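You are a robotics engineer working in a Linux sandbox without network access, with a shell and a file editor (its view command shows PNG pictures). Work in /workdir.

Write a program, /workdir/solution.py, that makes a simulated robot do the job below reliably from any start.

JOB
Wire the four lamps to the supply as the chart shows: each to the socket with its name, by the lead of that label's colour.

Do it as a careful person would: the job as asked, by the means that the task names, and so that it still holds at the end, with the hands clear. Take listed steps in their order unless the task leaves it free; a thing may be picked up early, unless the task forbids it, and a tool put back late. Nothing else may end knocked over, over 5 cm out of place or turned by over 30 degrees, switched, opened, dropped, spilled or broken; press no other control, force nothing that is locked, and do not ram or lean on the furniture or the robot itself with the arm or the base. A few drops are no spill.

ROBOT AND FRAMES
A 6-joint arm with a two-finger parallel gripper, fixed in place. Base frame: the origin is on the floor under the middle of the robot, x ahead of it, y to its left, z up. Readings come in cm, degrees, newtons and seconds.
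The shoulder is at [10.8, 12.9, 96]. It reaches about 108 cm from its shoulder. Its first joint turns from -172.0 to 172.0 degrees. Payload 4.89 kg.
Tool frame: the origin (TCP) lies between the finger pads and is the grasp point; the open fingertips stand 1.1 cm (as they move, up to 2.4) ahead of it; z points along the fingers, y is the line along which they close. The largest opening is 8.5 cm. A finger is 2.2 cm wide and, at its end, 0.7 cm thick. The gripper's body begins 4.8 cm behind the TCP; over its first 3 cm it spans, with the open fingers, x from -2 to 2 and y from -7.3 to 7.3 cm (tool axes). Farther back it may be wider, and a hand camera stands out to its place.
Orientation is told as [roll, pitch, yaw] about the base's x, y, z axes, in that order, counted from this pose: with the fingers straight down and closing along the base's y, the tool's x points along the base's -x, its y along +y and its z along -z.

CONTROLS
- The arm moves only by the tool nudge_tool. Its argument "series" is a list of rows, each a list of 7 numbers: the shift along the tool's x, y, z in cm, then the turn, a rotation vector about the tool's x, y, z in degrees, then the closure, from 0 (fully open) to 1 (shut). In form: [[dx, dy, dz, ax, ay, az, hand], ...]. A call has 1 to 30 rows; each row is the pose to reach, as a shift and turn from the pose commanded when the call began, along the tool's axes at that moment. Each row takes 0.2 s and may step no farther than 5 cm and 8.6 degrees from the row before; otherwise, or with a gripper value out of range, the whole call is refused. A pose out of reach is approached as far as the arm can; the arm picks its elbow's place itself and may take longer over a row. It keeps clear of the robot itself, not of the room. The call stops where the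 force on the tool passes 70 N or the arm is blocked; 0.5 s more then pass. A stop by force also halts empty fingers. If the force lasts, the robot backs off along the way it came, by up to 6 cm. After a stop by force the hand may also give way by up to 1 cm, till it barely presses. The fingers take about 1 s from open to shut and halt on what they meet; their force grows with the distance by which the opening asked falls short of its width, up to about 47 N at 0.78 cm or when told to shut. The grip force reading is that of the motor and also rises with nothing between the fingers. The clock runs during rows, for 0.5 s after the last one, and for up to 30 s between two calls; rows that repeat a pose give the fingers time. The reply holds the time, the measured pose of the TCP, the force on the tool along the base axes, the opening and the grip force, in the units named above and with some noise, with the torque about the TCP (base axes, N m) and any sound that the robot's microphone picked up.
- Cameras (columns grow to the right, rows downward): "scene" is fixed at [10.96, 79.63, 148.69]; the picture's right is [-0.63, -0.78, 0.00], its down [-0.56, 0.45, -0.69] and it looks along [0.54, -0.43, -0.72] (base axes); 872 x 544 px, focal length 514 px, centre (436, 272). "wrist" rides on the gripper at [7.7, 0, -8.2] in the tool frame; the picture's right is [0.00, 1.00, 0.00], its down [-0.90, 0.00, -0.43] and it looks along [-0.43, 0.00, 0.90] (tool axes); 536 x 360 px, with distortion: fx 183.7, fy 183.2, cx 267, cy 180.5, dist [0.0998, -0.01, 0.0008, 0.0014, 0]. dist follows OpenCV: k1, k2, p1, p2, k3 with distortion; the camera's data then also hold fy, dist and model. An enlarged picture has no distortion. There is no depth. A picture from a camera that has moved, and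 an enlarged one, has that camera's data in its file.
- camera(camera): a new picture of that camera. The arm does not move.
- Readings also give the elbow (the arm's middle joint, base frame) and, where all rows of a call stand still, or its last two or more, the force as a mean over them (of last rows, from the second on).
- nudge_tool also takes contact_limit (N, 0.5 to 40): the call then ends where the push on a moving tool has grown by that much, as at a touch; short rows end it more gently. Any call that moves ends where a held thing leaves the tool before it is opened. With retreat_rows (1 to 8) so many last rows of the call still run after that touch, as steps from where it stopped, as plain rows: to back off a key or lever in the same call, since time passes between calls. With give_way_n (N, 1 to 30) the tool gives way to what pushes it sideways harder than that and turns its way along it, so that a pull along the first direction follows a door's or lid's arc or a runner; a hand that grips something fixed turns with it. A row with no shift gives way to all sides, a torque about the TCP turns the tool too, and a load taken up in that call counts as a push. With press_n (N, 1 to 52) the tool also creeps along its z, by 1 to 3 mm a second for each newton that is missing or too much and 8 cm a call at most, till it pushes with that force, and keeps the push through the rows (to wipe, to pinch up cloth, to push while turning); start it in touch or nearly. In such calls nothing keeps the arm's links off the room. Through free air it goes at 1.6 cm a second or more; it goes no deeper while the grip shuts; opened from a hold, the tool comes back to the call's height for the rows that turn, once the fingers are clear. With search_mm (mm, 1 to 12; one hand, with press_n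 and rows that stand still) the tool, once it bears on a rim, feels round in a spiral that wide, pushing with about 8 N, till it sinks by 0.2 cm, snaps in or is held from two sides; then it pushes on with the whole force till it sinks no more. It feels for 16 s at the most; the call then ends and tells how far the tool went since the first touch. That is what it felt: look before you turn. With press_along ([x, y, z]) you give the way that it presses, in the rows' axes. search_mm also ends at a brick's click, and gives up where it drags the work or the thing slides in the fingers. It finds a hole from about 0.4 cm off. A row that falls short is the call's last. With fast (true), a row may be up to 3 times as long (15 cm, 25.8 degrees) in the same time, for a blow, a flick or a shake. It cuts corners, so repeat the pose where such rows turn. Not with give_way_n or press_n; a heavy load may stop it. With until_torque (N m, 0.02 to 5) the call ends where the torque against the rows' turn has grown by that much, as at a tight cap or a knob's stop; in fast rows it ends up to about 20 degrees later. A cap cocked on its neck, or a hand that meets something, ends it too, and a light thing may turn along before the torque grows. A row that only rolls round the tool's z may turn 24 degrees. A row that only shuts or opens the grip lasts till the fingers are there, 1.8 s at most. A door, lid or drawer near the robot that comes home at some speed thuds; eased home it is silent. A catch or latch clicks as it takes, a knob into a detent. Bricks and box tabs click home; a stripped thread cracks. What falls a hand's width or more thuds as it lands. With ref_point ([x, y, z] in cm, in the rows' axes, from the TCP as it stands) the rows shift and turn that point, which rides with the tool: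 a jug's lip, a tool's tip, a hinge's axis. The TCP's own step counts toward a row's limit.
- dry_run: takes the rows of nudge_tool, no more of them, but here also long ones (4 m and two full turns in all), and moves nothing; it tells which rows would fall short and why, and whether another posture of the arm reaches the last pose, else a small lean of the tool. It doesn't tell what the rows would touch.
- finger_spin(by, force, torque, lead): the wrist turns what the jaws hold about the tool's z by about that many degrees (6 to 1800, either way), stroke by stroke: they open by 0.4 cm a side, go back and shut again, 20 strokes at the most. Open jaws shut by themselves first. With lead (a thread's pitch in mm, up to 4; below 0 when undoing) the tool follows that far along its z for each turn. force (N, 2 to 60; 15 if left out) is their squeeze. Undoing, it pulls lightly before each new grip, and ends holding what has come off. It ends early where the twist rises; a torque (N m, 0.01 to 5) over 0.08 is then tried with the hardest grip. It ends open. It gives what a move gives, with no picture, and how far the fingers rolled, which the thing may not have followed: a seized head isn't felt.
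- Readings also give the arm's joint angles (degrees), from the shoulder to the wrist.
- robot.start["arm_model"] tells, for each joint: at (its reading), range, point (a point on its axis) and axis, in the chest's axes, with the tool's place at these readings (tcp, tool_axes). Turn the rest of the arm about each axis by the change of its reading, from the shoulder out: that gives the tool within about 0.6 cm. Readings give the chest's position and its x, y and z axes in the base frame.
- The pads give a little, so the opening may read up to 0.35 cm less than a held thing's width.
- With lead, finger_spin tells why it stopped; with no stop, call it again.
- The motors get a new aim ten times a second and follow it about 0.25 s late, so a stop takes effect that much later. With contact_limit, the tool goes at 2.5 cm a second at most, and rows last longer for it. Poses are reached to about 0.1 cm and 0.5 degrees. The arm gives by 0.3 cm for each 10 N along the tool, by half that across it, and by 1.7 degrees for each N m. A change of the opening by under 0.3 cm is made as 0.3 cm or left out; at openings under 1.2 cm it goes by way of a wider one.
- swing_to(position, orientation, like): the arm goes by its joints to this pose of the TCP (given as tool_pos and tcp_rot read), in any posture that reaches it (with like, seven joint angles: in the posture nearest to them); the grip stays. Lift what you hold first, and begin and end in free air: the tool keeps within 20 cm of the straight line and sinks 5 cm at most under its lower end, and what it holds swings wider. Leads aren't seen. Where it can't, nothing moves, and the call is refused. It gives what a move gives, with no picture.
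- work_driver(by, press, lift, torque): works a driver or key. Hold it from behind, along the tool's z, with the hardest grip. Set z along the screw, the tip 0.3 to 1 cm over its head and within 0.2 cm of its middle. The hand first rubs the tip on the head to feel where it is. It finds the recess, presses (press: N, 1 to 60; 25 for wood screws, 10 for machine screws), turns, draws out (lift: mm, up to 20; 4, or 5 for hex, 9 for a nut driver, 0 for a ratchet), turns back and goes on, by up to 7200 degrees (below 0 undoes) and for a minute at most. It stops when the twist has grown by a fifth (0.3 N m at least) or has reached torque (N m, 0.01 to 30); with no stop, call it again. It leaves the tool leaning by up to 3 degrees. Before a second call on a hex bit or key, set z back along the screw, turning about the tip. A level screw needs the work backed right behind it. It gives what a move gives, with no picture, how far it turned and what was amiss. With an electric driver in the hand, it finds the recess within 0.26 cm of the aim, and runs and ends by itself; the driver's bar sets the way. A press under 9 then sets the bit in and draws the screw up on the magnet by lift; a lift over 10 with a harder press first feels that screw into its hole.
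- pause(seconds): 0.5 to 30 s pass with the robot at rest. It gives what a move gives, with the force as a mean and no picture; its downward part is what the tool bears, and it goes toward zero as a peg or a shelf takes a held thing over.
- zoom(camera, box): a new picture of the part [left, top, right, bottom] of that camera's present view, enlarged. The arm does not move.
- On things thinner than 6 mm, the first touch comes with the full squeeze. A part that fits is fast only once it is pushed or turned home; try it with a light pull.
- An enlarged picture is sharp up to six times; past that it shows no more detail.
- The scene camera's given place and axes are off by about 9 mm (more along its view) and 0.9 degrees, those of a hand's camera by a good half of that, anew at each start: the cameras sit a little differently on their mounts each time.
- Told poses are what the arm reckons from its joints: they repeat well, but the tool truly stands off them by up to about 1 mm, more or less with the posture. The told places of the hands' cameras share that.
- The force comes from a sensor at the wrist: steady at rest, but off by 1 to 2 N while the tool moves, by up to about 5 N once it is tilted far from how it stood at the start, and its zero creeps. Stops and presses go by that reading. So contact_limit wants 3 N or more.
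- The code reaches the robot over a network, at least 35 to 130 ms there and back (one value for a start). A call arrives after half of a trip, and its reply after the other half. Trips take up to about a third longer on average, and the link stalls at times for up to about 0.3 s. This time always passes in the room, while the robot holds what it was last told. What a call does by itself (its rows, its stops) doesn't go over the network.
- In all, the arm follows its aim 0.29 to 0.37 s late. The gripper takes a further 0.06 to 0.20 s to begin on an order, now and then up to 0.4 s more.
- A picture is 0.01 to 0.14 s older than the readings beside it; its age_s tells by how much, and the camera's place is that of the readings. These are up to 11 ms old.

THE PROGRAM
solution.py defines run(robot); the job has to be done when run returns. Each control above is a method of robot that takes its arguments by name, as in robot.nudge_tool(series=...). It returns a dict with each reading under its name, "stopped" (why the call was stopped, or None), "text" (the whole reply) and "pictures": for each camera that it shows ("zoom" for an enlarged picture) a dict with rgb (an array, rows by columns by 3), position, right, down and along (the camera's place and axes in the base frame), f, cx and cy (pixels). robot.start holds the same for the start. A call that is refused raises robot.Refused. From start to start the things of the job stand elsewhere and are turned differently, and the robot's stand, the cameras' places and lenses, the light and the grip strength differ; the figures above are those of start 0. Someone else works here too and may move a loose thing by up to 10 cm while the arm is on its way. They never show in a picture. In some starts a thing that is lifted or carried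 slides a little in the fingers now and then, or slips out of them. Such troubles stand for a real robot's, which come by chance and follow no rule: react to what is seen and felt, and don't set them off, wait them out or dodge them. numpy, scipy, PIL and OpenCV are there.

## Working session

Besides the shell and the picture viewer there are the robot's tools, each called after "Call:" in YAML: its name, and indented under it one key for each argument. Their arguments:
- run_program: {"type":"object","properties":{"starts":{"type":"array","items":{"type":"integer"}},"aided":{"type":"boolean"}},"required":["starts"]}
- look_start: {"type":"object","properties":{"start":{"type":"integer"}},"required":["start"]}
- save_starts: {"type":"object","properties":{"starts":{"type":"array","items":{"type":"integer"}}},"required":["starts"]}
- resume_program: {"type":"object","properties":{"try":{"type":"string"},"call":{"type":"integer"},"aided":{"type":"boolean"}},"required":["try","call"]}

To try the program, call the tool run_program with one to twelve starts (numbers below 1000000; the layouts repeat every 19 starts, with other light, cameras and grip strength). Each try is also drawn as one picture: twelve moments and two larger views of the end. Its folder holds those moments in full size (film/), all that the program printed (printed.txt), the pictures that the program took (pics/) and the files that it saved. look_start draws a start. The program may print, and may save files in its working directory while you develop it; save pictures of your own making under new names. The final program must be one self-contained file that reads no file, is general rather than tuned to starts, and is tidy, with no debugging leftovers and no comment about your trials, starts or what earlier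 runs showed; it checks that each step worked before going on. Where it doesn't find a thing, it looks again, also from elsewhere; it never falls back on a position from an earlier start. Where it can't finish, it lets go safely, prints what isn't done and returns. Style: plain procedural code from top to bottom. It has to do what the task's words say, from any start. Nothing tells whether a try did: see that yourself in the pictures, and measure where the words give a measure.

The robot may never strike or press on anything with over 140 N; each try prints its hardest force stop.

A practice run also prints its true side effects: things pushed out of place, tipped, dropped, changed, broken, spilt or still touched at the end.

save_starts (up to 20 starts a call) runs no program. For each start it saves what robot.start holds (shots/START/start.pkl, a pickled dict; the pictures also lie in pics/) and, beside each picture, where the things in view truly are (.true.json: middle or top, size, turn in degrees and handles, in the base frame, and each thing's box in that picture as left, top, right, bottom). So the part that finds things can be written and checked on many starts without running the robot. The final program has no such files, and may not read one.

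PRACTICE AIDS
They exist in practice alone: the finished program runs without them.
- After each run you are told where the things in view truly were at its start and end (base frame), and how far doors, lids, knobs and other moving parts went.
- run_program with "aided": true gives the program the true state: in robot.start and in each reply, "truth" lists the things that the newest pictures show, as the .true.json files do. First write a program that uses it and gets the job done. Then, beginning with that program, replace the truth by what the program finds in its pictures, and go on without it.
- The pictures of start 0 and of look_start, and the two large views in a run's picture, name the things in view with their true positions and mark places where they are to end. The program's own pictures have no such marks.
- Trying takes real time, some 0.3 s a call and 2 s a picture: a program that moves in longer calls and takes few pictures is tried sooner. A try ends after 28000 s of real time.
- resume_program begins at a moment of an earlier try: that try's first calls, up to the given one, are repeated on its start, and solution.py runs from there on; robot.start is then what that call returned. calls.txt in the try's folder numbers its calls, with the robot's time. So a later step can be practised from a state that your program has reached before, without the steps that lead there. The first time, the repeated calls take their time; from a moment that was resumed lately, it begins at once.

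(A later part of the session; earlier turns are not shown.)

View /workdir/dev/v.png

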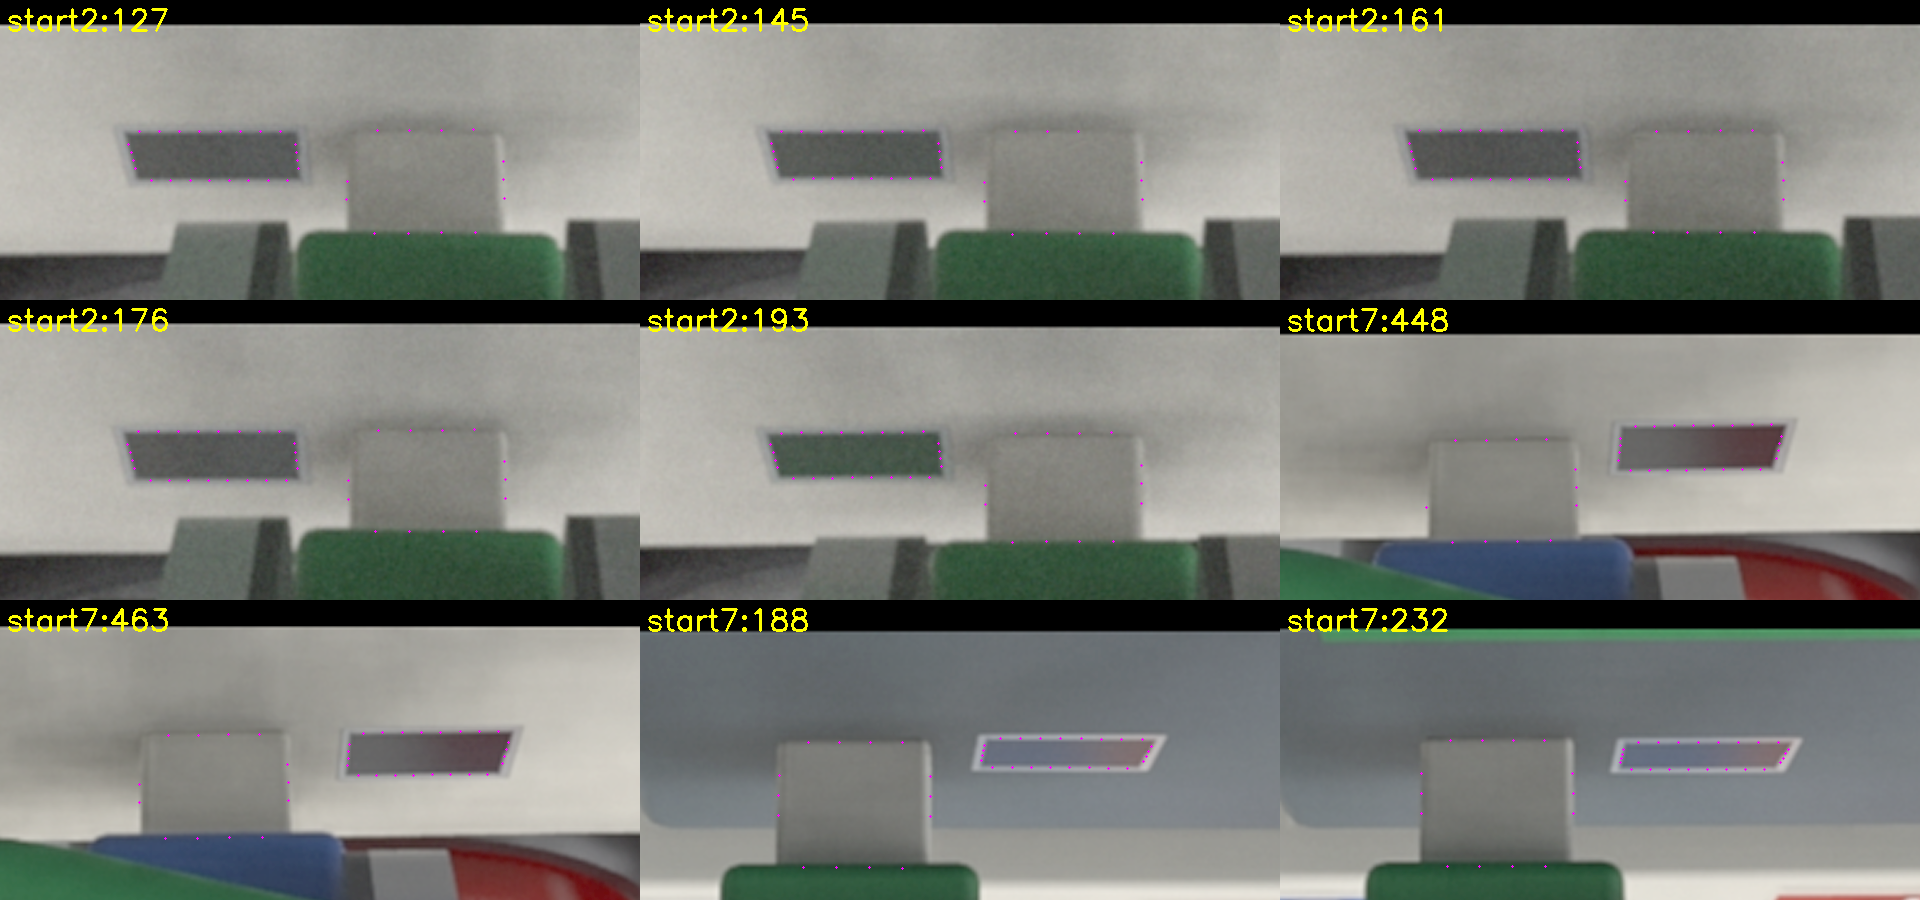

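```bash
cd /workdir && ls src dev && wc -l src/*.py && cat src/a_base.py src/b_strips.py
```

```text
dev:
aimtab.py
build.py
cal0.pkl
cal1.py
cal2.py
cal3.py
draw.py
e1.py
e10.py
e11.py
e2.py
e3.py
e4.py
e5.py
e6.py
e7.py
e8.py
e9.py
grid.py
holes.py
holes2.py
hooks.py
layouts.pkl
lib0.py
load.py
m0.png
m1.png
m2.png
m3.png
m4.png
mont.py
one.py
src_bak1
sub.py
t.py
t1.py
t2.py
tr.py
v.png
world_011_start0.pkl
world_011_start19.pkl

src:
a_base.py
b_strips.py
c_plugs.py
d_arm.py
e_find.py
f_plan.py
g_work.py
  212 src/a_base.py
  161 src/b_strips.py
  274 src/c_plugs.py
  202 src/d_arm.py
   96 src/e_find.py
  115 src/f_plan.py
  304 src/g_work.py
 1364 total
"""Wire four lamps to the supply, each by the lead of its label's colour.

Units are cm, degrees and newtons. A plug's axes are its width, its thickness
and the way its nose points; its place is the middle of its coloured body.
"""
from itertools import combinations, permutations, product

import cv2
import numpy as np
from scipy.ndimage import gaussian_filter1d, map_coordinates
from scipy.optimize import least_squares
from scipy.spatial import cKDTree
from scipy.spatial.transform import Rotation, Slerp

UP = np.array([0.0, 0.0, 1.0])
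HUES = {"red": (2, 13), "yellow": (51, 13), "green": (136, 24), "blue": (-138, 22)}

# The two socket strips: socket pitch, label size, label-to-socket distance, height over the bench,
# and their solid parts, told from the middle of the label row (half length, front, back, height).
STRIPS = {
    "supply": {"pitch": 6.0, "label": (5.2, 1.5), "reach": 3.2, "height": 4.2,
               "parts": [(12.35, -1.25, 5.75, 4.2), (14.5, 1.0, 3.5, 0.5)]},
    "lamp": {"pitch": 8.0, "label": (6.0, 1.5), "reach": 2.8, "height": 3.4,
             "parts": [(15.75, -1.3, 4.45, 3.4), (16.5, -2.25, 14.25, 0.45), (15.3, 5.4, 12.1, 5.3)]},
}
LAMP_BEHIND, HOLE, HOLE_RAISED = 5.95, (1.2, 0.7), 0.04

# The plug: half sizes of body and nose, the sleeve's length and two radii, and the cord's length.
BODY = np.array([0.9, 0.7, 1.3])
NOSE = np.array([0.55, 0.3, 0.5])
SLEEVE = np.array([1.0, 0.45, 0.3])
ROUND = np.array([0.16, 0.06])
PLUG_TIP = UP * (BODY[2] + 2 * NOSE[2])
CORD, CORD_RADIUS = 42.0, 0.2
CORNERS = np.array(list(product((-1, 1), repeat=3)), float)

# The hand: jaw stroke, fingertip ahead of the TCP, half a finger's width, camera place and axes.
STROKE, TIP, PAD = 8.5, 2.43, 1.1
EYE = np.array([7.7, 0.0, -8.2])
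EYE_AXES = np.array([[0.0, -0.9022, -0.4313], [1.0, 0.0, 0.0], [0.0, -0.4313, 0.9022]])

# The arm: TCP to wrist, the wrist's two offsets, and the usable span from shoulder to wrist.
HAND_LENGTH, WRIST_DROP, WRIST_SIDE, SPAN = 24.2, 10.0, 13.4, (20.0, 80.3)

# How far the fingers may slant from square to the plug toward its nose when it is taken for each strip.
SLANTS = {"supply": (60, 65, 54, 48, 42), "lamp": (60, 65, 54, 48)}

# Offsets along and across the camera's view at which the plug is offered to its socket, one after the other.
SEARCH = [(0, 0), (0, 0), (0.08, 0), (-0.08, 0), (0, 0.06), (0, -0.06), (0.16, 0), (-0.16, 0)]

# What is known about this start; filled in as the robot looks and moves.
world = {}


# ---------------------------------------------------------------- geometry

def unit(v):
    v = np.asarray(v, float)
    return v / (np.linalg.norm(v, axis=-1, keepdims=True) + 1e-12)


def heading(degrees):
    a = np.radians(degrees)
    return np.stack([np.cos(a), np.sin(a), 0 * a], -1)


def azimuth(v):
    return np.degrees(np.arctan2(v[..., 1], v[..., 0]))


def turned(vector):
    return Rotation.from_rotvec(vector, degrees=True).as_matrix()


def angle_between(a, b):
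    return np.degrees(np.arccos(np.clip(np.sum(unit(a) * unit(b), -1), -1, 1)))


def compose(outer, inner):
    return outer[0] + outer[1] @ inner[0], outer[1] @ inner[1]


def inverse(pose):
    return -pose[1].T @ pose[0], pose[1].T


def shifted(pose, shift):
    return pose[0] + shift, pose[1]


def placed(pose, local):
    return pose[0] + local @ pose[1].T


def turn_between(a, b):
    return np.degrees(np.arccos(np.clip((np.sum(a * b, (-2, -1)) - 1) / 2, -1, 1)))


def tool_axes(head, slant):
    """Camera toward the azimuth head; the fingers swing that way from straight down by slant."""
    h, a = heading(head), np.radians(slant)
    z = h * np.sin(a) - UP * np.cos(a)
    x = h * np.cos(a) + UP * np.sin(a)
    return np.column_stack([x, np.cross(z, x), z])


# ---------------------------------------------------------------- pictures

def view_of(picture):
    """A picture with its camera as told: place, axes as columns, lens."""
    axes = np.column_stack([picture["right"], picture["down"], picture["along"]])
    left, _, right = np.linalg.svd(axes)
    dist = picture.get("dist")
    return {"rgb": np.ascontiguousarray(picture["rgb"]), "at": np.array(picture["position"], float),
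            "axes": left @ right, "f": np.array([picture["f"], picture.get("fy", picture["f"])]),
            "c": np.array([picture["cx"], picture["cy"]]),
            "dist": None if dist is None else np.array(dist, float), "maps": {}}


def remounted(view, mount):
    """The view with its camera shifted and turned on its mount."""
    return {**view, "at": view["at"] + view["axes"] @ mount[:3], "axes": view["axes"] @ turned(mount[3:])}


def project(view, points):
    q = (np.asarray(points, float) - view["at"]) @ view["axes"]
    depth = np.maximum(q[..., 2], 1e-3)
    x, y = q[..., 0] / depth, q[..., 1] / depth
    if view["dist"] is not None:
        k1, k2, p1, p2, k3 = view["dist"]
        r2 = np.minimum(x * x + y * y, 4.0)
        g = 1 + r2 * (k1 + r2 * (k2 + r2 * k3))
        x, y = (x * g + 2 * p1 * x * y + p2 * (r2 + 2 * x * x),
                y * g + p1 * (r2 + 2 * y * y) + 2 * p2 * x * y)
    return np.stack([x, y], -1) * view["f"] + view["c"]


def rays(view, pixels):
    q = (np.asarray(pixels, float).reshape(-1, 2) - view["c"]) / view["f"]
    if view["dist"] is not None:
        q = cv2.undistortPointsIter(q[:, None], np.eye(3), view["dist"], None, None, (3, 30, 1e-6))[:, 0]
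    return unit(np.column_stack([q, np.ones(len(q))]) @ view["axes"].T)


def on_level(view, pixels, z):
    d = rays(view, pixels)
    return view["at"] + d * ((z - view["at"][2]) / np.minimum(d[:, 2], -1e-3))[:, None]


def in_picture(view, pixels, margin=0):
    size = np.array(view["rgb"].shape[1::-1])
    return np.all((pixels >= margin) & (pixels <= size - 1 - margin), -1)


def sample(image, pixels):
    return map_coordinates(image, [pixels[..., 1], pixels[..., 0]], order=1, mode="nearest")


def layer(view, name):
    """A map made from the picture: "light", "white", saturation ("any" or a colour's), or ("chroma", colour)."""
    maps = view["maps"]
    if not maps:
        f = cv2.GaussianBlur(view["rgb"].astype(np.float32), (0, 0), 0.7)
        few = f[::4, ::4].reshape(-1, 3)
        grey = few[(np.ptp(few, axis=1) < 0.2 * few.max(1)) & (few.max(1) > 60)]
        if len(grey) > 200:
            cast = grey.mean(0)
            f = f * (cast.mean() / cast)
        a, b = f[..., 0] - (f[..., 1] + f[..., 2]) / 2, (f[..., 1] - f[..., 2]) * 0.866
        hue, maps["light"], maps["white"] = np.degrees(np.arctan2(b, a)), f.max(-1), f.min(-1)
        maps["any"] = np.hypot(a, b) / (maps["light"] + 15)
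        for colour, (middle, spread) in HUES.items():
            off = np.abs((hue - middle + 180) % 360 - 180)
            maps[colour] = maps["any"] * np.clip((spread - off) / 4 + 0.5, 0, 1)
            maps["chroma", colour] = np.hypot(a, b) * np.clip((2 * spread + 10 - off) / (spread + 10), 0, 1)
    return maps[name]


def find_edges(view, name, pixels, normals, reach, sign, run=3.0):
    """How far along its normal from each pixel the map steps up (sign 1), down (-1) or either way (0),
    and how steeply."""
    across = np.arange(-reach - 2, reach + 2.01, 0.5)
    sideways = normals[:, None, None, ::-1] * [-1, 1] * np.linspace(-run, run, 7)[:, None, None]
    grid = pixels[:, None, None] + sideways + normals[:, None, None] * across[:, None]
    slope = 2 * gaussian_filter1d(sample(layer(view, name), grid).mean(1), 1.6, axis=1, order=1, mode="nearest")
    slope = slope * sign if sign else np.abs(slope)
    peak = np.zeros(slope.shape, bool)
    peak[:, 3:-3] = (slope[:, 3:-3] >= slope[:, 2:-4]) & (slope[:, 3:-3] >= slope[:, 4:-2])
    k = np.clip(np.argmax(slope * peak * np.exp(-0.7 * (across / reach) ** 2), 1), 1, len(across) - 2)
    each = np.arange(len(pixels))
    before, at, after = slope[each, k - 1], slope[each, k], slope[each, k + 1]
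    offset = across[k] + np.clip(0.25 * (before - after) / np.minimum(before - 2 * at + after, -1e-9), -0.5, 0.5)
    return offset, np.where(peak[each, k] & in_picture(view, pixels, 3), np.maximum(at, 0), 0)


def outward(view, points, tangents, middle):
    """The pixels of points on an outline, and the outline's normals there, away from the middle."""
    pixels = project(view, points)
    normals = unit(project(view, points + 0.01 * tangents) - pixels)[:, ::-1] * [-1, 1]
    return pixels, normals * np.sign(np.sum(normals * (pixels - project(view, middle)), -1))[:, None]


def patches(mask, least):
    """Convex outlines of a mask's patches, with their middles."""
    found = []
    for contour in cv2.findContours(mask.astype(np.uint8), cv2.RETR_EXTERNAL, cv2.CHAIN_APPROX_NONE)[0]:
        hull = cv2.convexHull(contour)
        m = cv2.moments(hull)
        if m["m00"] >= least:
            found.append((np.array([m["m10"], m["m01"]]) / m["m00"], hull[:, 0].astype(float)))
    return found


# ---------------------------------------------------------------- the socket strips

def label_rows(view):
    """Evenly spaced rows of the four label colours, laid on a level 100 cm under the camera."""
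    spots = {}
    for colour in HUES:
        strength = layer(view, colour)
        middles = []
        for threshold in (0.12, 0.2, 0.32):
            mask = cv2.morphologyEx((strength > threshold).astype(np.uint8), cv2.MORPH_CLOSE, np.ones((3, 3)))
            middles += [middle for middle, _ in patches(mask, 12)]
        if not middles:
            return []
        spots[colour] = on_level(view, np.array(middles), view["at"][2] - 100)[:, :2]
    rows = []
    for order in permutations(HUES):
        first, last = spots[order[0]][:, None], spots[order[3]][None]
        pitch = np.linalg.norm(last - first, axis=-1) / 3
        miss = sum(np.linalg.norm((first + (last - first) * k / 3)[:, :, None] - spots[order[k]], axis=-1).min(-1)
                   for k in (1, 2)) / (pitch + 1e-6)
        for i, j in np.argwhere((miss < 0.22) & (pitch > 3) & (pitch < 40)):
            rows.append({"order": order, "middle": (first[i, 0] + last[0, j]) / 2, "pitch": pitch[i, j],
                         "along": unit(last[0, j] - first[i, 0]), "miss": miss[i, j]})
    return rows


def find_strips(view):
    """Rough places of the supply and the lamp strip from one picture, or None."""
    best, least = None, 0.6
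    wide, narrow = STRIPS["lamp"]["pitch"], STRIPS["supply"]["pitch"]
    for lamp, supply in permutations(label_rows(view), 2):
        along = lamp["along"]
        gap = (lamp["middle"] - supply["middle"]) * wide / lamp["pitch"]
        ratio = supply["pitch"] / lamp["pitch"] * wide / narrow
        skew = np.linalg.norm(supply["along"] - along)
        if abs(ratio - 1.02) > 0.09 or skew > 0.15 or abs(gap @ along) > 8:
            continue
        cost = lamp["miss"] + supply["miss"] + 3 * abs(ratio - 1.02) + skew
        if 8 < gap @ [-along[1], along[0]] < 22 and cost < least:
            best, least = {"lamp": lamp, "supply": supply}, cost
    if best is None:
        return None
    drop = 100 * wide / best["lamp"]["pitch"] + STRIPS["lamp"]["height"]
    strips = {}
    for name, row in best.items():
        down = drop - STRIPS[name]["height"]
        middle = view["at"][:2] + (row["middle"] - view["at"][:2]) * down / 100
        strips[name] = {"order": row["order"], "middle": np.r_[middle, view["at"][2] - down],
                        "yaw": float(azimuth(row["along"]))}
    return strips


def strip_point(strip, along, across, up=0.0):
    """A point told from the middle of a strip's label row."""
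    return (strip["middle"] + np.multiply.outer(along, heading(strip["yaw"]))
            + np.multiply.outer(across, heading(strip["yaw"] + 90)) + np.multiply.outer(up, UP))


def place_in_row(name, strip, colour):
    return (strip["order"].index(colour) - 1.5) * STRIPS[name]["pitch"]


def label_corners(name, strip, colour):
    length, width = STRIPS[name]["label"]
    return strip_point(strip, place_in_row(name, strip, colour) + np.array([-1, 1, 1, -1]) * length / 2,
                       np.array([-1, -1, 1, 1]) * width / 2)


def socket_of(name, colour):
    strip = world["strips"][name]
    return strip_point(strip, place_in_row(name, strip, colour), STRIPS[name]["reach"])


def rectangle(length, width):
    """Points round a level rectangle, told from its middle, and the outline's direction at each."""
    points, tangents = [], []
    for side in (-1, 1):
        points += [[k * length, side * width / 2, 0] for k in np.linspace(-0.42, 0.42, 8)]
        points += [[side * length / 2, k * width, 0] for k in np.linspace(-0.25, 0.25, 4)]
        tangents += [[1, 0, 0]] * 8 + [[0, 1, 0]] * 4
    return np.array(points), np.array(tangents, float)


def socket_seen(view, name, colour):
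    """Where on the strip's top the picture shows that socket's hole, which is darker than its rim, or None."""
    local, tangents = (part @ turned(UP * world["strips"][name]["yaw"]).T for part in rectangle(*HOLE))
    local, reckoned = local + HOLE_RAISED * UP, socket_of(name, colour)
    places = reckoned + np.array(list(product(np.arange(-0.6, 0.61, 0.025), np.arange(-0.6, 0.61, 0.025), [0])))
    normals, pixels = outward(view, reckoned + local, tangents, reckoned)[1], project(view, places[:, None] + local)
    inner, outer = (sample(layer(view, "light"), pixels + side * normals) for side in (-1.5, 1.5))
    middle = places[np.argmax(np.mean(np.tanh(8 * (outer - inner) / (outer + inner + 10)), 1))]
    for _ in range(2):
        pixels = project(view, middle + local)
        offset, steep = find_edges(view, "light", pixels, normals, 2.5, 1, 2.0)
        seen, pixels = steep > 1.5, pixels + normals * offset[:, None]
        if seen.mean() < 0.7:
            return None
        middle = np.r_[least_squares(
            lambda x: np.sum((project(view, np.r_[x, reckoned[2]] + local) - pixels) * normals, -1)[seen],
            middle[:2], loss="soft_l1").x, reckoned[2]]
    return middle


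def label_marks(view, name, colour, reach):
    """Where the picture shows that label's edges, within reach (cm) of where they are expected."""
    strip = world["strips"][name]
    local, tangents = rectangle(*STRIPS[name]["label"])
    local[:, 0] += place_in_row(name, strip, colour)
    points = strip_point(strip, *local.T)
    pixels, normals = outward(view, points, tangents @ turned(UP * strip["yaw"]).T, points.mean(0))
    scale = view["f"][0] / np.linalg.norm(points.mean(0) - view["at"])
    offset, steep = find_edges(view, ("chroma", colour), pixels, normals, max(reach * scale, 1.5), -1, 0.2 * scale)
    seen = (steep > 3) & (steep > 0.5 * np.percentile(steep, 80))
    return local[seen], normals[seen], (pixels + normals * offset[:, None])[seen]


def label_middle(view, name, colour):
    """The pixel at the middle of that label, if the picture shows it whole near where it is expected."""
    corners = project(view, label_corners(name, world["strips"][name], colour))
    if not in_picture(view, corners).all():
        return None
    area, length = cv2.contourArea(corners.astype(np.float32)), np.linalg.norm(corners[0] - corners[2])
    mask = cv2.morphologyEx((layer(view, colour) > 0.2).astype(np.uint8), cv2.MORPH_CLOSE, np.ones((3, 3)))
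    near = [middle for middle, hull in patches(mask, 0.75 * area)
            if cv2.contourArea(hull.astype(np.float32)) < 1.4 * area
            and np.linalg.norm(middle - corners.mean(0)) < 0.55 * length]
    return min(near, key=lambda m: np.linalg.norm(m - corners.mean(0))) if near else None


def calibrate(views):
    """Fit the hand camera's mount and both strips to the labels in several pictures; gives the miss in pixels."""
    strips = world["strips"]

    def adopt(x):
        world["mount"] = x[:6]
        for strip, part in zip(strips.values(), x[6:].reshape(-1, 4)):
            strip["middle"], strip["yaw"] = part[:3], part[3]
        return [remounted(view, x[:6]) for view in views]

    def misses(x, marks):
        mounted = adopt(x)
        parts = [np.sum((project(mounted[k], strip_point(strips[name], *local.T)) - pixels) * normals, -1)
                 for k, name, local, normals, pixels in marks]
        return np.concatenate(parts + [0.3 * x[:6]])

    x = np.concatenate([world["mount"]] + [np.r_[strip["middle"], strip["yaw"]] for strip in strips.values()])
    for reach in (None, None, 0.25, 0.12, 0.1):
        marks = []
        for (k, view), name, colour in product(enumerate(adopt(x)), strips, HUES):
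            if reach:
                marks.append((k, name, *label_marks(view, name, colour, reach)))
            elif (middle := label_middle(view, name, colour)) is not None:
                local = [[place_in_row(name, strips[name], colour), 0, 0]] * 2
                marks.append((k, name, np.array(local), np.eye(2), np.array([middle] * 2)))
        if len(marks) < 3 * len(views):
            return np.inf
        fit = least_squares(misses, x, args=(marks,), loss="cauchy", f_scale=0.4 if reach else 2.0, max_nfev=25)
        x = fit.x
    adopt(x)
    return np.median(np.abs(fit.fun)) if len(fit.fun) > 60 * len(views) else np.inf
```

```bash
cd /workdir && cat src/c_plugs.py src/d_arm.py
```

```text
# ---------------------------------------------------------------- plugs in pictures

def plug_parts():
    """Body, nose and sleeve in the plug's axes: the corners of each, and the radius that rounds it."""
    ring = heading(np.arange(0, 360, 30))
    return {"body": (CORNERS * (BODY - ROUND[0]), ROUND[0]),
            "nose": (CORNERS * (NOSE + UP * 0.1 - ROUND[1]) + UP * (BODY[2] + NOSE[2] - 0.1), ROUND[1]),
            "sleeve": (np.vstack([ring * SLEEVE[1] - UP * BODY[2],
                                  ring * SLEEVE[2] - UP * (BODY[2] + SLEEVE[0])]), 0.0)}


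def depth_inside(hull, pixels):
    return np.array([cv2.pointPolygonTest(hull, (float(x), float(y)), True) for x, y in pixels])


def plug_outline(view, plug):
    """Points on the visible outline of each part, in the plug's axes, with the outline's direction."""
    eye = (view["at"] - plug[0]) @ plug[1]
    scale = view["f"][0] / np.linalg.norm(eye)
    outline, hulls = {}, {}
    for part, (corners, radius) in plug_parts().items():
        ring = corners[cv2.convexHull(project(view, placed(plug, corners)).astype(np.float32),
                                      returnPoints=False)[:, 0]]
        points, tangents, rim = [np.zeros((0, 3))], [np.zeros((0, 3))], []
        for a, b in zip(ring, np.roll(ring, -1, 0)):
            out = unit(np.cross(b - a, a - eye))
            out *= radius * np.sign(out @ (a - corners.mean(0)))
            count = int(np.linalg.norm(np.cross(b - a, unit(a - eye))) / 0.22)
            points.append(a + out + np.outer((np.arange(count) + 1) / (count + 1), b - a))
            tangents.append(np.tile(unit(b - a), (count, 1)))
            rim += [a + out, b + out]
        points, tangents = np.vstack(points), np.vstack(tangents)
        bare = (points[:, 2] > BODY[2] + 0.1) | (part != "nose")
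        outline[part] = points[bare], tangents[bare], corners.mean(0)
        hulls[part] = cv2.convexHull(project(view, placed(plug, np.array(rim))).astype(np.float32))
    nearest = "nose" if eye[2] > BODY[2] else "sleeve" if eye[2] < -BODY[2] else "body"
    for part, (points, tangents, middle) in outline.items():
        cover = nearest if part in ("body", nearest) else "body"
        if cover != part and len(points):
            shown = depth_inside(hulls[cover], project(view, placed(plug, points))) < -0.1 * scale
            outline[part] = points[shown], tangents[shown], middle
    return outline, scale


def plug_marks(view, colour, plug, reach):
    """Per part: outline points, their normals, the pixels where the picture shows them, and which it shows."""
    outline, scale = plug_outline(view, plug)
    steps = {"body": (("chroma", colour), -1, 1.5), "nose": ("light", 0, 2.0), "sleeve": ("light", 1, 2.0)}
    marks = {}
    for part, (local, tangents, middle) in outline.items():
        if len(local):
            name, sign, least = steps[part]
            pixels, normals = outward(view, placed(plug, local), tangents @ plug[1].T, placed(plug, middle))
            span = max(reach * scale, 1.5)
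            if part == "body" and reach > 0.1:
                name, least = colour, 0.02
            offset, steep = find_edges(view, name, pixels, normals, span, sign, 0.09 * scale)
            marks[part] = local, normals, pixels + normals * offset[:, None], steep > least
    return marks, scale


def fit_plug(views, colour, plug, slack=(2, 2, 2, 40, 40, 40), frame=np.eye(3), reaches=(0.3, 0.2, 0.1, 0.06)):
    """Refine a plug's pose on the pictures' edges; slack is how far it may well lie off along and
    about the frame's axes. Also gives, per part, the share of its outline that the pictures bear out."""
    weight = 1 / np.array(slack, float)

    def moved(x):
        return plug[0] + frame @ x[:3], turned(frame @ x[3:]) @ plug[1]

    def misses(x, marks, blur):
        pose = moved(x)
        gaps = np.concatenate([np.sum((project(view, placed(pose, local)) - pixels) * normals, -1) / scale
                               for view, scale, local, normals, pixels in marks]) / blur
        return np.concatenate([0.7 * gaps / (1 + gaps ** 2) ** 0.35, weight * x])

    x = np.zeros(6)
    for reach in reaches:
        marks = []
        for view in views:
            parts, scale = plug_marks(view, colour, moved(x), reach)
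            marks += [(view, scale, *(a[seen] for a in found)) for *found, seen in parts.values()]
        x = least_squares(misses, x, args=(marks, 0.3 * reach), x_scale=[1, 1, 1, 30, 30, 30], max_nfev=8).x
    borne = {part: [] for part in plug_parts()}
    for view in views:
        parts, scale = plug_marks(view, colour, moved(x), 0.08)
        for part, (local, normals, pixels, seen) in parts.items():
            gaps = np.sum((project(view, placed(moved(x), local)) - pixels) * normals, -1)
            borne[part] += list(seen & (np.abs(gaps) < max(0.035 * scale, 1.0)))
    return moved(x), {part: np.sum(hits) / max(len(hits), 3) for part, hits in borne.items()}


def disc(diameter):
    size = max(int(diameter / 2 + 0.5), 1) * 2 + 1
    return cv2.getStructuringElement(cv2.MORPH_ELLIPSE, (size, size))


def loose_mask(view, colour):
    """The pixels of that colour, without its labels, the lamps and its seated plugs."""
    mask = (layer(view, colour) > 0.2).astype(np.uint8)
    strips, known = world["strips"], []
    for name, strip in strips.items():
        size = np.r_[np.add(STRIPS[name]["label"], 0.5) / 2, 0.1]
        known.append(strip_point(strip, *(CORNERS * size + [place_in_row(name, strip, colour), 0, 0]).T))
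        if (name, colour) in world["seated"]:
            known.append(socket_of(name, colour) + (CORNERS * (BODY + 0.25) + UP * BODY[2]) @ world["board"].T)
    if colour in ("red", "yellow"):
        ring = heading(np.arange(0, 360, 20))
        dome = np.vstack([ring * 3.3 - UP * 1.5, ring * 3.3 + UP * 0.6, ring * 2.4 + UP * 1.9])
        known += [socket_of("lamp", other) + LAMP_BEHIND * world["board"][:, 1] + dome for other in HUES]
    for points in known:
        if ((points - view["at"]) @ view["axes"][:, 2]).min() > 2:
            cv2.fillConvexPoly(mask, cv2.convexHull(project(view, points).round().astype(np.int32)), 0)
    return mask


def body_patches(mask, others, scale, breadth):
    """Patches of a mask that are too broad for a cord; other cords may lie across them."""
    mask = mask | (cv2.morphologyEx(mask, cv2.MORPH_CLOSE, disc(0.6 * scale)) & others)
    core = cv2.morphologyEx(mask, cv2.MORPH_OPEN, disc(breadth * scale))
    return patches(cv2.dilate(core, disc(0.4 * scale)) & mask, 1.2 * scale ** 2)


def plug_guesses(views, hulls, middle):
    """The likeliest turns of a plug whose body shows those outlines."""
    k = np.arange(500) + 0.5
    height = 1 - k / 250
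    noses = heading(137.508 * k) * np.sqrt(1 - height ** 2)[:, None] + np.outer(height, UP)
    level = unit(np.cross(UP, noses))
    rolls = np.radians(np.arange(0, 180, 15))[:, None, None]
    widths = (level * np.cos(rolls) + np.cross(noses, level) * np.sin(rolls)).reshape(-1, 3)
    noses = np.tile(noses, (len(rolls), 1))
    axes = np.stack([widths, np.cross(noses, widths), noses], -1)
    ways, cost = heading(np.arange(0, 180, 15))[:, :2], np.zeros(len(axes))
    for view, hull in zip(views, hulls):
        lens = ways @ (project(view, middle + 0.1 * np.eye(3)) - project(view, middle)).T / 0.1
        scale = np.linalg.norm(lens, axis=1)
        spans = np.abs(lens @ axes) @ (BODY - ROUND[0]) / scale + ROUND[0]
        cost += np.abs(spans - np.ptp(hull @ ways.T, axis=0) / 2 / scale).mean(1)
        light = layer(view, "light")
        dark = np.clip(2.5 - 4 * light / np.median(light), 0, 1) * (layer(view, "any") < 0.25)
        for end in (1, -1):
            points = middle + np.multiply.outer(end * np.array([1.55, 1.8, 2.05]), noses)
            cost += 0.06 * end * sample(dark, project(view, points)).mean(0)
    guesses = []
    for i in np.argsort(cost)[:400]:
        if all(axes[i][:, 2] @ other[:, 2] < 0.9 or abs(axes[i][:, 0] @ other[:, 0]) < 0.85 for other in guesses):
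            guesses.append(axes[i])
    return guesses[:3]


def likeness(borne):
    return (2 * borne["body"] + borne["nose"] + borne["sleeve"]) / 4


def plug_in(views, colour, near):
    """The pose of the plug that two or more of the pictures show near that place, or None."""
    spots, scales = [], [view["f"][0] / ((near - view["at"]) @ view["axes"][:, 2]) for view in views]
    for view, scale in zip(views, scales):
        spots.append(body_patches(loose_mask(view, colour), layer(view, "any") > 0.2, scale, 0.85))
    meets = []
    for i, j in combinations(range(len(views)), 2):
        for (first, _), (second, _) in product(spots[i], spots[j]):
            ways, eyes = np.vstack([rays(views[i], first), rays(views[j], second)]), [views[i]["at"], views[j]["at"]]
            ends = eyes + ways * np.linalg.lstsq(ways.T * [1, -1], eyes[1] - eyes[0])[0][:, None]
            miss, middle = np.linalg.norm(ends[0] - ends[1]), ends.mean(0)
            seen = [(view, hull) for view, scale, found in zip(views, scales, spots) for pixel, hull in found
                    if np.linalg.norm(pixel - project(view, middle)) < 0.5 * scale]
            if len(seen) > 1 and -0.3 < middle[2] - world["bench"] < 14:
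                meets.append((np.linalg.norm(middle - near) + 4 * miss - 2 * len(seen), middle, seen))
    for _, middle, seen in sorted(meets, key=lambda meet: meet[0])[:3]:
        shown, hulls = zip(*seen)
        fits = [fit_plug(shown, colour, (middle, axes)) for axes in plug_guesses(shown, hulls, middle)]
        plug, borne = max(fits, key=lambda fit: likeness(fit[1]))
        if likeness(borne) > 0.55:
            return plug
    return None


def held_edges(held, colour):
    """The edges of a held plug that the glossy pads leave clear. For each: points in the plug's axes,
    the way out of the plug, the radius that rounds it, and the map and the step in it that show it."""
    eye = (EYE - held[0]) @ held[1]
    k = int(abs(eye[1]) > abs(eye[0]))
    top, side, chroma = np.sign(eye[k]) * np.eye(3)[k], np.eye(3)[1 - k], ("chroma", colour)
    body, nose, behind = BODY - ROUND[0], NOSE - ROUND[1], eye[2] < -BODY[2]
    across = np.outer([-1, -0.33, 0.33, 1], side)
    tip, end = BODY[2] + 2 * NOSE[2], BODY[2] + SLEEVE[0]
    shoulders = np.outer([-1, -0.85, 0.85, 1], side) * (BODY[1 - k] - 0.2) - UP * body[2]
    root = (top * SLEEVE[1] - UP * BODY[2], 0) if behind else (top * body[k] - UP * body[2], ROUND[0])
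    edges = {"tip": (0.7 * nose[1 - k] * across + top * nose[k] + UP * (tip - ROUND[1]), UP, ROUND[1], "white", 0),
             "front": (0.7 * nose[1 - k] * across + top * body[k] + UP * body[2], UP, ROUND[0], "white", 1),
             "rear": (shoulders + top * body[k] * (-1 if behind else 1), -UP, ROUND[0], chroma, -1),
             "root": (0.08 * across + root[0], -UP, root[1], chroma, -1),
             "end": (0.05 * across + top * (CORD_RADIUS if eye[2] < -end else SLEEVE[2]) - UP * end, -UP, 0, chroma, 1)}
    for out in (side, -side):
        ahead, back = np.array([0.55, 0.4, 0.25]), np.array([0.3, 0.5, 0.7])
        edges["nose", out.sum()] = (out * nose[1 - k] + top * nose[k] + np.outer(tip - ahead, UP), out, ROUND[1],
                                    "white", 0)
        edges["sleeve", out.sum()] = (np.outer(SLEEVE[1] + back * (SLEEVE[2] - SLEEVE[1]), out)
                                      - np.outer(BODY[2] + back, UP), out, 0, "light", 1)
    return edges


def held_marks(view, colour, held, names, reach):
    """For those edges: their points, and the lines in the picture on which the points should fall."""
    plug, marks = compose(view["tool"], held), {}
    scale = view["f"][0] / np.linalg.norm(plug[0] - view["at"])
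    for name, (local, out, radius, shown_by, sign) in held_edges(held, colour).items():
        if name in names:
            pixels = project(view, placed(plug, local))
            normals = unit(project(view, placed(plug, local + 0.01 * out)) - pixels)
            offset, steep = find_edges(view, shown_by, pixels + normals * radius * scale, normals, reach * scale, sign,
                                       0.05 * scale)
            seen = steep > max(1.2, 0.4 * steep.max())
            marks[name] = local[seen], normals[seen] / scale, (pixels + normals * offset[:, None])[seen]
    return marks


def slid_poses(view, colour, held):
    """The likeliest poses of a held plug that may have slid far and pitched between the pads."""
    ray = unit((held[0] - EYE) * [1, 0, 1])
    x = np.array(list(product(np.arange(-1.1, 1.11, 0.04), np.arange(-0.9, 0.91, 0.1), np.arange(-32, 33, 2.0))))
    at = held[0] + np.outer(x[:, 0], np.cross([0, 1, 0], ray)) + np.outer(x[:, 1], ray)
    axes = turned(np.outer(x[:, 2], [0, 1, 0])) @ held[1]
    score, edges = -0.3 * np.linalg.norm(x / [1, 1, 30], axis=1), held_edges(held, colour)
    steps = {"front": (colour, 0.3), "root": (colour, 0.3), "rear": (colour, 0.3), "end": (colour, -0.3),
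             "tip": ("white", 25)}
    for name, (shown_by, full) in steps.items():
        local, out, radius = edges[name][:3]
        inner, outer = (sample(layer(view, shown_by), project(view, placed(view["tool"], at[:, None] + (
            local + (radius + side) * out) @ np.swapaxes(axes, 1, 2)))) for side in (-0.08, 0.08))
        fall = (inner - outer) / full
        score += np.clip(np.abs(fall) if name == "tip" else fall, 0, 1).mean(1)
    best = []
    for i in np.argsort(-score)[:500]:
        if all(np.linalg.norm((x[i] - x[j]) / [0.15, 0.5, 8]) > 1 for j in best):
            best.append(i)
    return [(at[i], axes[i]) for i in best[:3]]


def fit_held(view, colour, held):
    """Refine a held plug's pose; also gives how many of its five cross edges bear that out."""
    crossing, every = ("front", "root", "end", "tip", "rear"), list(held_edges(held, colour))
    top = np.cross(held[1][:, 2], [0, 1, 0])

    def moved(x):
        return held[0] + x[:3], turned([0, x[3], 0]) @ turned(top * x[4]) @ held[1]

    def gaps(x, marks):
        plug = compose(view["tool"], moved(x))
        return {name: np.sum((project(view, placed(plug, local)) - pixels) * normals, -1)
                for name, (local, normals, pixels) in marks.items()}

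    def misses(x, marks, blur):
        off = np.concatenate([gap / (blur + 0.04 * (name not in crossing)) for name, gap in gaps(x, marks).items()])
        return np.r_[0.5 * off / (1 + off ** 2) ** 0.35, x / [0.2, 0.1, 0.2, 5, 1.5]]

    x = np.zeros(5)
    for reach in (0.2, 0.12, 0.06):
        marks = held_marks(view, colour, moved(x), every, reach)
        x = least_squares(misses, x, args=(marks, 0.2 * reach), x_scale=[1, 1, 1, 30, 30], max_nfev=12).x
    off = gaps(x, held_marks(view, colour, moved(x), crossing, 0.06))
    return moved(x), sum(np.sum(np.sort(np.exp(-(gap / 0.03) ** 2))[-2:]) / 2 for gap in off.values())


def pose_in_hand(view, colour, held):
    """Where the picture shows the held plug in the tool's frame, and how many of its cross edges bear that out."""
    fits = [fit_held(view, colour, held)]
    if fits[0][1] < 4.6:
        fits += [fit_held(view, colour, guess) for guess in slid_poses(view, colour, held)]
    return max(fits, key=lambda fit: fit[1] - 0.5 * np.hypot(np.linalg.norm(fit[0][0] - held[0]),
                                                             turn_between(fit[0][1], held[1]) / 25))


# ---------------------------------------------------------------- where the arm can go

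def posture(at, axes):
    """For tool poses: the line from the shoulder to the forearm's end, the last joint's angle,
    and the line from the shoulder to the bend between forearm and wrist."""
    x, z = axes[..., 0], axes[..., 2]
    wrist = at - HAND_LENGTH * z - world["shoulder"]
    lean = np.arcsin(np.minimum(WRIST_SIDE / np.linalg.norm(wrist[..., :2], axis=-1), 1))
    side = heading(azimuth(wrist) - np.degrees(lean) + 90)
    out = unit(np.cross(z, side))
    roll = np.degrees(np.arctan2(np.sum(np.cross(x, out) * z, -1), -np.sum(out * x, -1)))
    return wrist - WRIST_DROP * out - WRIST_SIDE * side, roll, wrist - WRIST_DROP * out


def reachable(at, axes, spare=0.0):
    arm, roll, _ = posture(at, axes)
    span = np.linalg.norm(arm, axis=-1)
    return (span > SPAN[0]) & (span < SPAN[1] - spare) & (np.abs(roll) < 166) & (axes[..., 2, 2] < -0.3)


def hand_balls(opening):
    """The hand as balls in the tool frame: x, y, z and radius. The first twelve are the fingertips."""
    gap, tip = opening / 2, TIP - 0.03 * max(opening - 2, 0) ** 2
    balls = [[x, side * (gap + y), tip, 0] for side in (-1, 1) for x in (-PAD, 0, PAD) for y in (0, 0.7)]
    for back, out, half in ((0.8, 0.7, PAD), (1.6, 0.9, PAD), (2.4, 1.5, PAD), (3.7, 2.0, 1.4), (5.2, 3.2, 1.9)):
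        balls += [[x, side * (gap + y), tip - back, 0.1] for side in (-1, 1) for x in (-half, half) for y in (0, out)]
    balls += [[x, y, z, 1.3] for x in (-1, 1) for y, z in ((-5.4, -5.2), (5.4, -5.2), (-4.5, -7.5), (4.5, -7.5))]
    balls += [[0, 0, -6.5, 2.4], [0, 0, -10.5, 4.3], [0, 0, -14, 4.3], [0, 0, -18, 4.6], [0, 0, -HAND_LENGTH, 7.5]]
    balls += [[-4.6, y, z, 1.4] for y in (-1.3, 1.3) for z in (-10.3, -12.3)]
    balls += [[*EYE, 2.0], [5.2, 0, -10, 1.8]]
    return np.array(balls)


def solids():
    """What stands on the bench, as boxes: a strip, and the box's middle and half size in its axes."""
    boxes = []
    for name, strip in world["strips"].items():
        for half, front, back, height in STRIPS[name]["parts"]:
            boxes.append((strip, [0, (front + back) / 2, height / 2 - STRIPS[name]["height"]],
                          [half, (back - front) / 2, height / 2]))
    for name, colour in world["seated"]:
        strip = world["strips"][name]
        u, v = place_in_row(name, strip, colour), STRIPS[name]["reach"]
        boxes += [(strip, [u, v, BODY[2]], BODY), (strip, [u, v, 3.4], [0.4, 0.4, 0.9])]
    return boxes


def outside(local, half):
    """How far points, told from the middle of a box, are outside it."""
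    out = np.abs(local) - half
    return np.linalg.norm(np.maximum(out, 0), axis=-1) + np.minimum(out.max(-1), 0)


def room_at(points):
    """How far points are from the strips, the seated plugs and the place of the chart behind the lamps."""
    local = {id(strip): (points - strip["middle"]) @ turned(UP * strip["yaw"]) for strip in world["strips"].values()}
    u, v, height = np.moveaxis(local[id(world["strips"]["lamp"])] + UP * STRIPS["lamp"]["height"], -1, 0)
    room = np.maximum.reduce([np.abs(u) - 33, (14 + 0.25 * height - v) * 0.97, height - 28])
    for strip, middle, half in solids():
        room = np.minimum(room, outside(local[id(strip)] - middle, half))
    return room


def room_from_cords(points):
    """The same, also from the space in which the cords of seated plugs arch."""
    if not world["seated"]:
        return room_at(points)
    return np.minimum(room_at(points), outside(in_board(points) - [0, 8, 0], [17, 12, 24]))


def clearances(at, axes, opening, load=(), room=room_at):
    """For tool poses: the hand's least distance from what stands on the bench, and from the bench."""
    balls = np.vstack([hand_balls(opening), *load])
    points = np.concatenate([at[..., None, :] + balls[:, :3] @ np.swapaxes(axes, -1, -2),
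                             world["shoulder"] + np.stack(posture(at, axes)[::2], -2)], -2)
    radii = np.r_[balls[:, 3], 7, 7]
    return (room(points) - radii).min(-1), (points[..., 2] - radii).min(-1) - world["bench"]


def straight(start, end, count=40):
    """Poses along a straight line, within reach, the last joint turning the way that its range allows."""
    k = np.linspace(0, 1, count)[:, None]
    swing = unit(np.cross(start[1][:, 2], end[1][:, 2])) * angle_between(start[1][:, 2], end[1][:, 2])
    at, axes = start[0] + k * (end[0] - start[0]), turned(k * swing) @ start[1]
    roll = posture(*start)[1] * (1 - k[:, 0]) + posture(*end)[1] * k[:, 0]
    if turn_between(start[1], end[1]) < 10:
        return at, turned(k * Rotation.from_matrix(end[1] @ start[1].T).as_rotvec(degrees=True)) @ start[1]
    axes = axes @ turned(np.outer(roll - posture(at, axes)[1], UP))
    arm = posture(at, axes)[0]
    over = np.maximum(np.linalg.norm(arm, axis=1) - SPAN[1] - 0.3, 0)
    return at - 1.1 * unit(arm * [1, 1, 0]) * over[:, None], axes


def raised(pose, z):
    """That pose at least that high, drawn toward the robot if it would be out of reach."""
    at = np.r_[pose[0][:2], max(z, pose[0][2])]
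    for _ in range(4):
        arm = posture(at, pose[1])[0]
        at = at - unit(arm * [1, 1, 0]) * max(np.linalg.norm(arm) - SPAN[1] - 0.2, 0)
    return at, pose[1]


# ---------------------------------------------------------------- moving and looking

def tool():
    """The tool's pose, in the frame of the hand camera's told places."""
    reply = world["reply"]
    axes = Rotation.from_euler("xyz", reply["tcp_rot"], degrees=True).as_matrix() @ np.diag([-1.0, 1.0, -1.0])
    return np.array(reply["tool_pos"]) + world["offset"], axes


def send(robot, rows, **options):
    closure = float(np.clip(1 - world["opening"] / STROKE, 0, 1))
    world["reply"] = robot.nudge_tool(series=[[*map(float, row), closure] for row in rows], **options)
    world["heard"] += str(world["reply"].get("heard", ""))
    world["popped"] |= "pop" in world["heard"]
    return world["reply"]


def force():
    return np.array(world["reply"].get("mean force", world["reply"]["contact_force"]), float)


def set_jaws(robot, opening):
    world["opening"] = opening
    return send(robot, [np.zeros(6)])["grip_width"]


def step(robot, shift, holds=2):
    """Shift the commanded pose by a little, in base axes, and let it settle."""
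    return send(robot, [np.r_[shift @ tool()[1], 0, 0, 0]] * (1 + holds))


def follow(robot, poses, pace=4.6, holds=1, **options):
    """Go straight from pose to pose, at most pace cm a row. False if something stopped the hand."""
    legs = [straight(a, b) for a, b in zip([tool()] + poses, poses)]
    at, axes = (np.concatenate(part) for part in zip(*legs))
    effort = np.maximum(np.linalg.norm(np.diff(at, axis=0), axis=1) / pace, turn_between(axes[1:], axes[:-1]) / 8)
    effort = np.r_[0, np.cumsum(effort + 1e-6)]
    marks = np.linspace(0, effort[-1], int(effort[-1]) + 2)[1:]
    at = np.column_stack([np.interp(marks, effort, part) for part in at.T])
    axes = Slerp(effort, Rotation.from_matrix(axes))(marks).as_matrix()
    for first in range(0, len(at), 26):
        here, frame = tool() if first == 0 else (at[first - 1], axes[first - 1])
        rows = np.column_stack([(at[first:first + 26] - here) @ frame,
                                Rotation.from_matrix(frame.T @ axes[first:first + 26]).as_rotvec(degrees=True)])
        last = first + 26 >= len(at)
        if send(robot, list(rows) + [rows[-1]] * (holds * last), **options)["stopped"]:
            return False
    return True


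def travel(robot, goal, height=17.0, load=(), via=()):
    """Rise, cross at least that high over the bench, clear of all that stands there, and come down.
    The empty hand also keeps over the cords; with a load it goes gently and stops if the cord holds it back."""
    start, room = tool(), room_at if load else room_from_cords
    for z in world["bench"] + np.arange(height, 42, 2.0):
        poses = [raised(pose, z) for pose in (start, *via, goal)]
        at, axes = (np.concatenate(part) for part in zip(*[straight(a, b, 20) for a, b in zip(poses, poses[1:])]))
        if np.min(clearances(at, axes, max(world["opening"], 2), load, room)) > 1.0:
            break
    arrived = follow(robot, poses + [goal], 2.5, contact_limit=12) if load else follow(robot, poses + [goal])
    return arrived and np.linalg.norm(tool()[0] - goal[0]) < 1 and turn_between(tool()[1], goal[1]) < 4


def enlarged(robot, camera, box):
    return view_of(robot.zoom(camera=camera, box=[float(edge) for edge in box])["pictures"]["zoom"])


def look(robot, points, mounted=True):
    """A picture by the hand camera, enlarged so that it just holds the points."""
    at, axes = compose(tool(), (EYE, EYE_AXES))
    lens = remounted({**world["lens"], "at": at, "axes": axes}, world["mount"])
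    pixels, size = project(lens, points).reshape(-1, 2), np.array(lens["rgb"].shape[1::-1])
    extent = size * np.clip(np.max((np.ptp(pixels, axis=0) + 2) / size), 1 / 6, 0.9)
    corner = np.clip((pixels.min(0) + pixels.max(0) - extent) / 2, 0, size - extent)
    view = enlarged(robot, "wrist", [*corner, *(corner + extent)])
    view["tool"] = compose((view["at"], view["axes"]), inverse((EYE, EYE_AXES)))
    world["offset"] = view["tool"][0] - world["reply"]["tool_pos"]
    return remounted(view, world["mount"]) if mounted else view


def camera_at(place, head, slant):
    axes = tool_axes(head, slant)
    return place - axes @ EYE, axes


def looking_at(target, distance, head, slant):
    return camera_at(target - distance * tool_axes(head, slant) @ EYE_AXES[:, 2], head, slant)


def viewpoint(target, outward_by, sideways_by):
    """A tool pose from which the camera sees the target, offset from it as seen from the robot, or None."""
    out = unit((target - world["shoulder"]) * [1, 1, 0])
    for ahead, height in product(outward_by - np.arange(0, 40, 3.0), (27, 32, 37)):
        place = target + ahead * out + sideways_by * np.cross(UP, out) + height * UP
        pose = camera_at(place, azimuth(-out), np.clip(15 + np.degrees(np.arctan2(ahead, height)), -35, 25))
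        if reachable(*pose, 0.5) and clearances(*pose, STROKE, (), room_from_cords)[0] > 1.5:
            return pose
    return None
```

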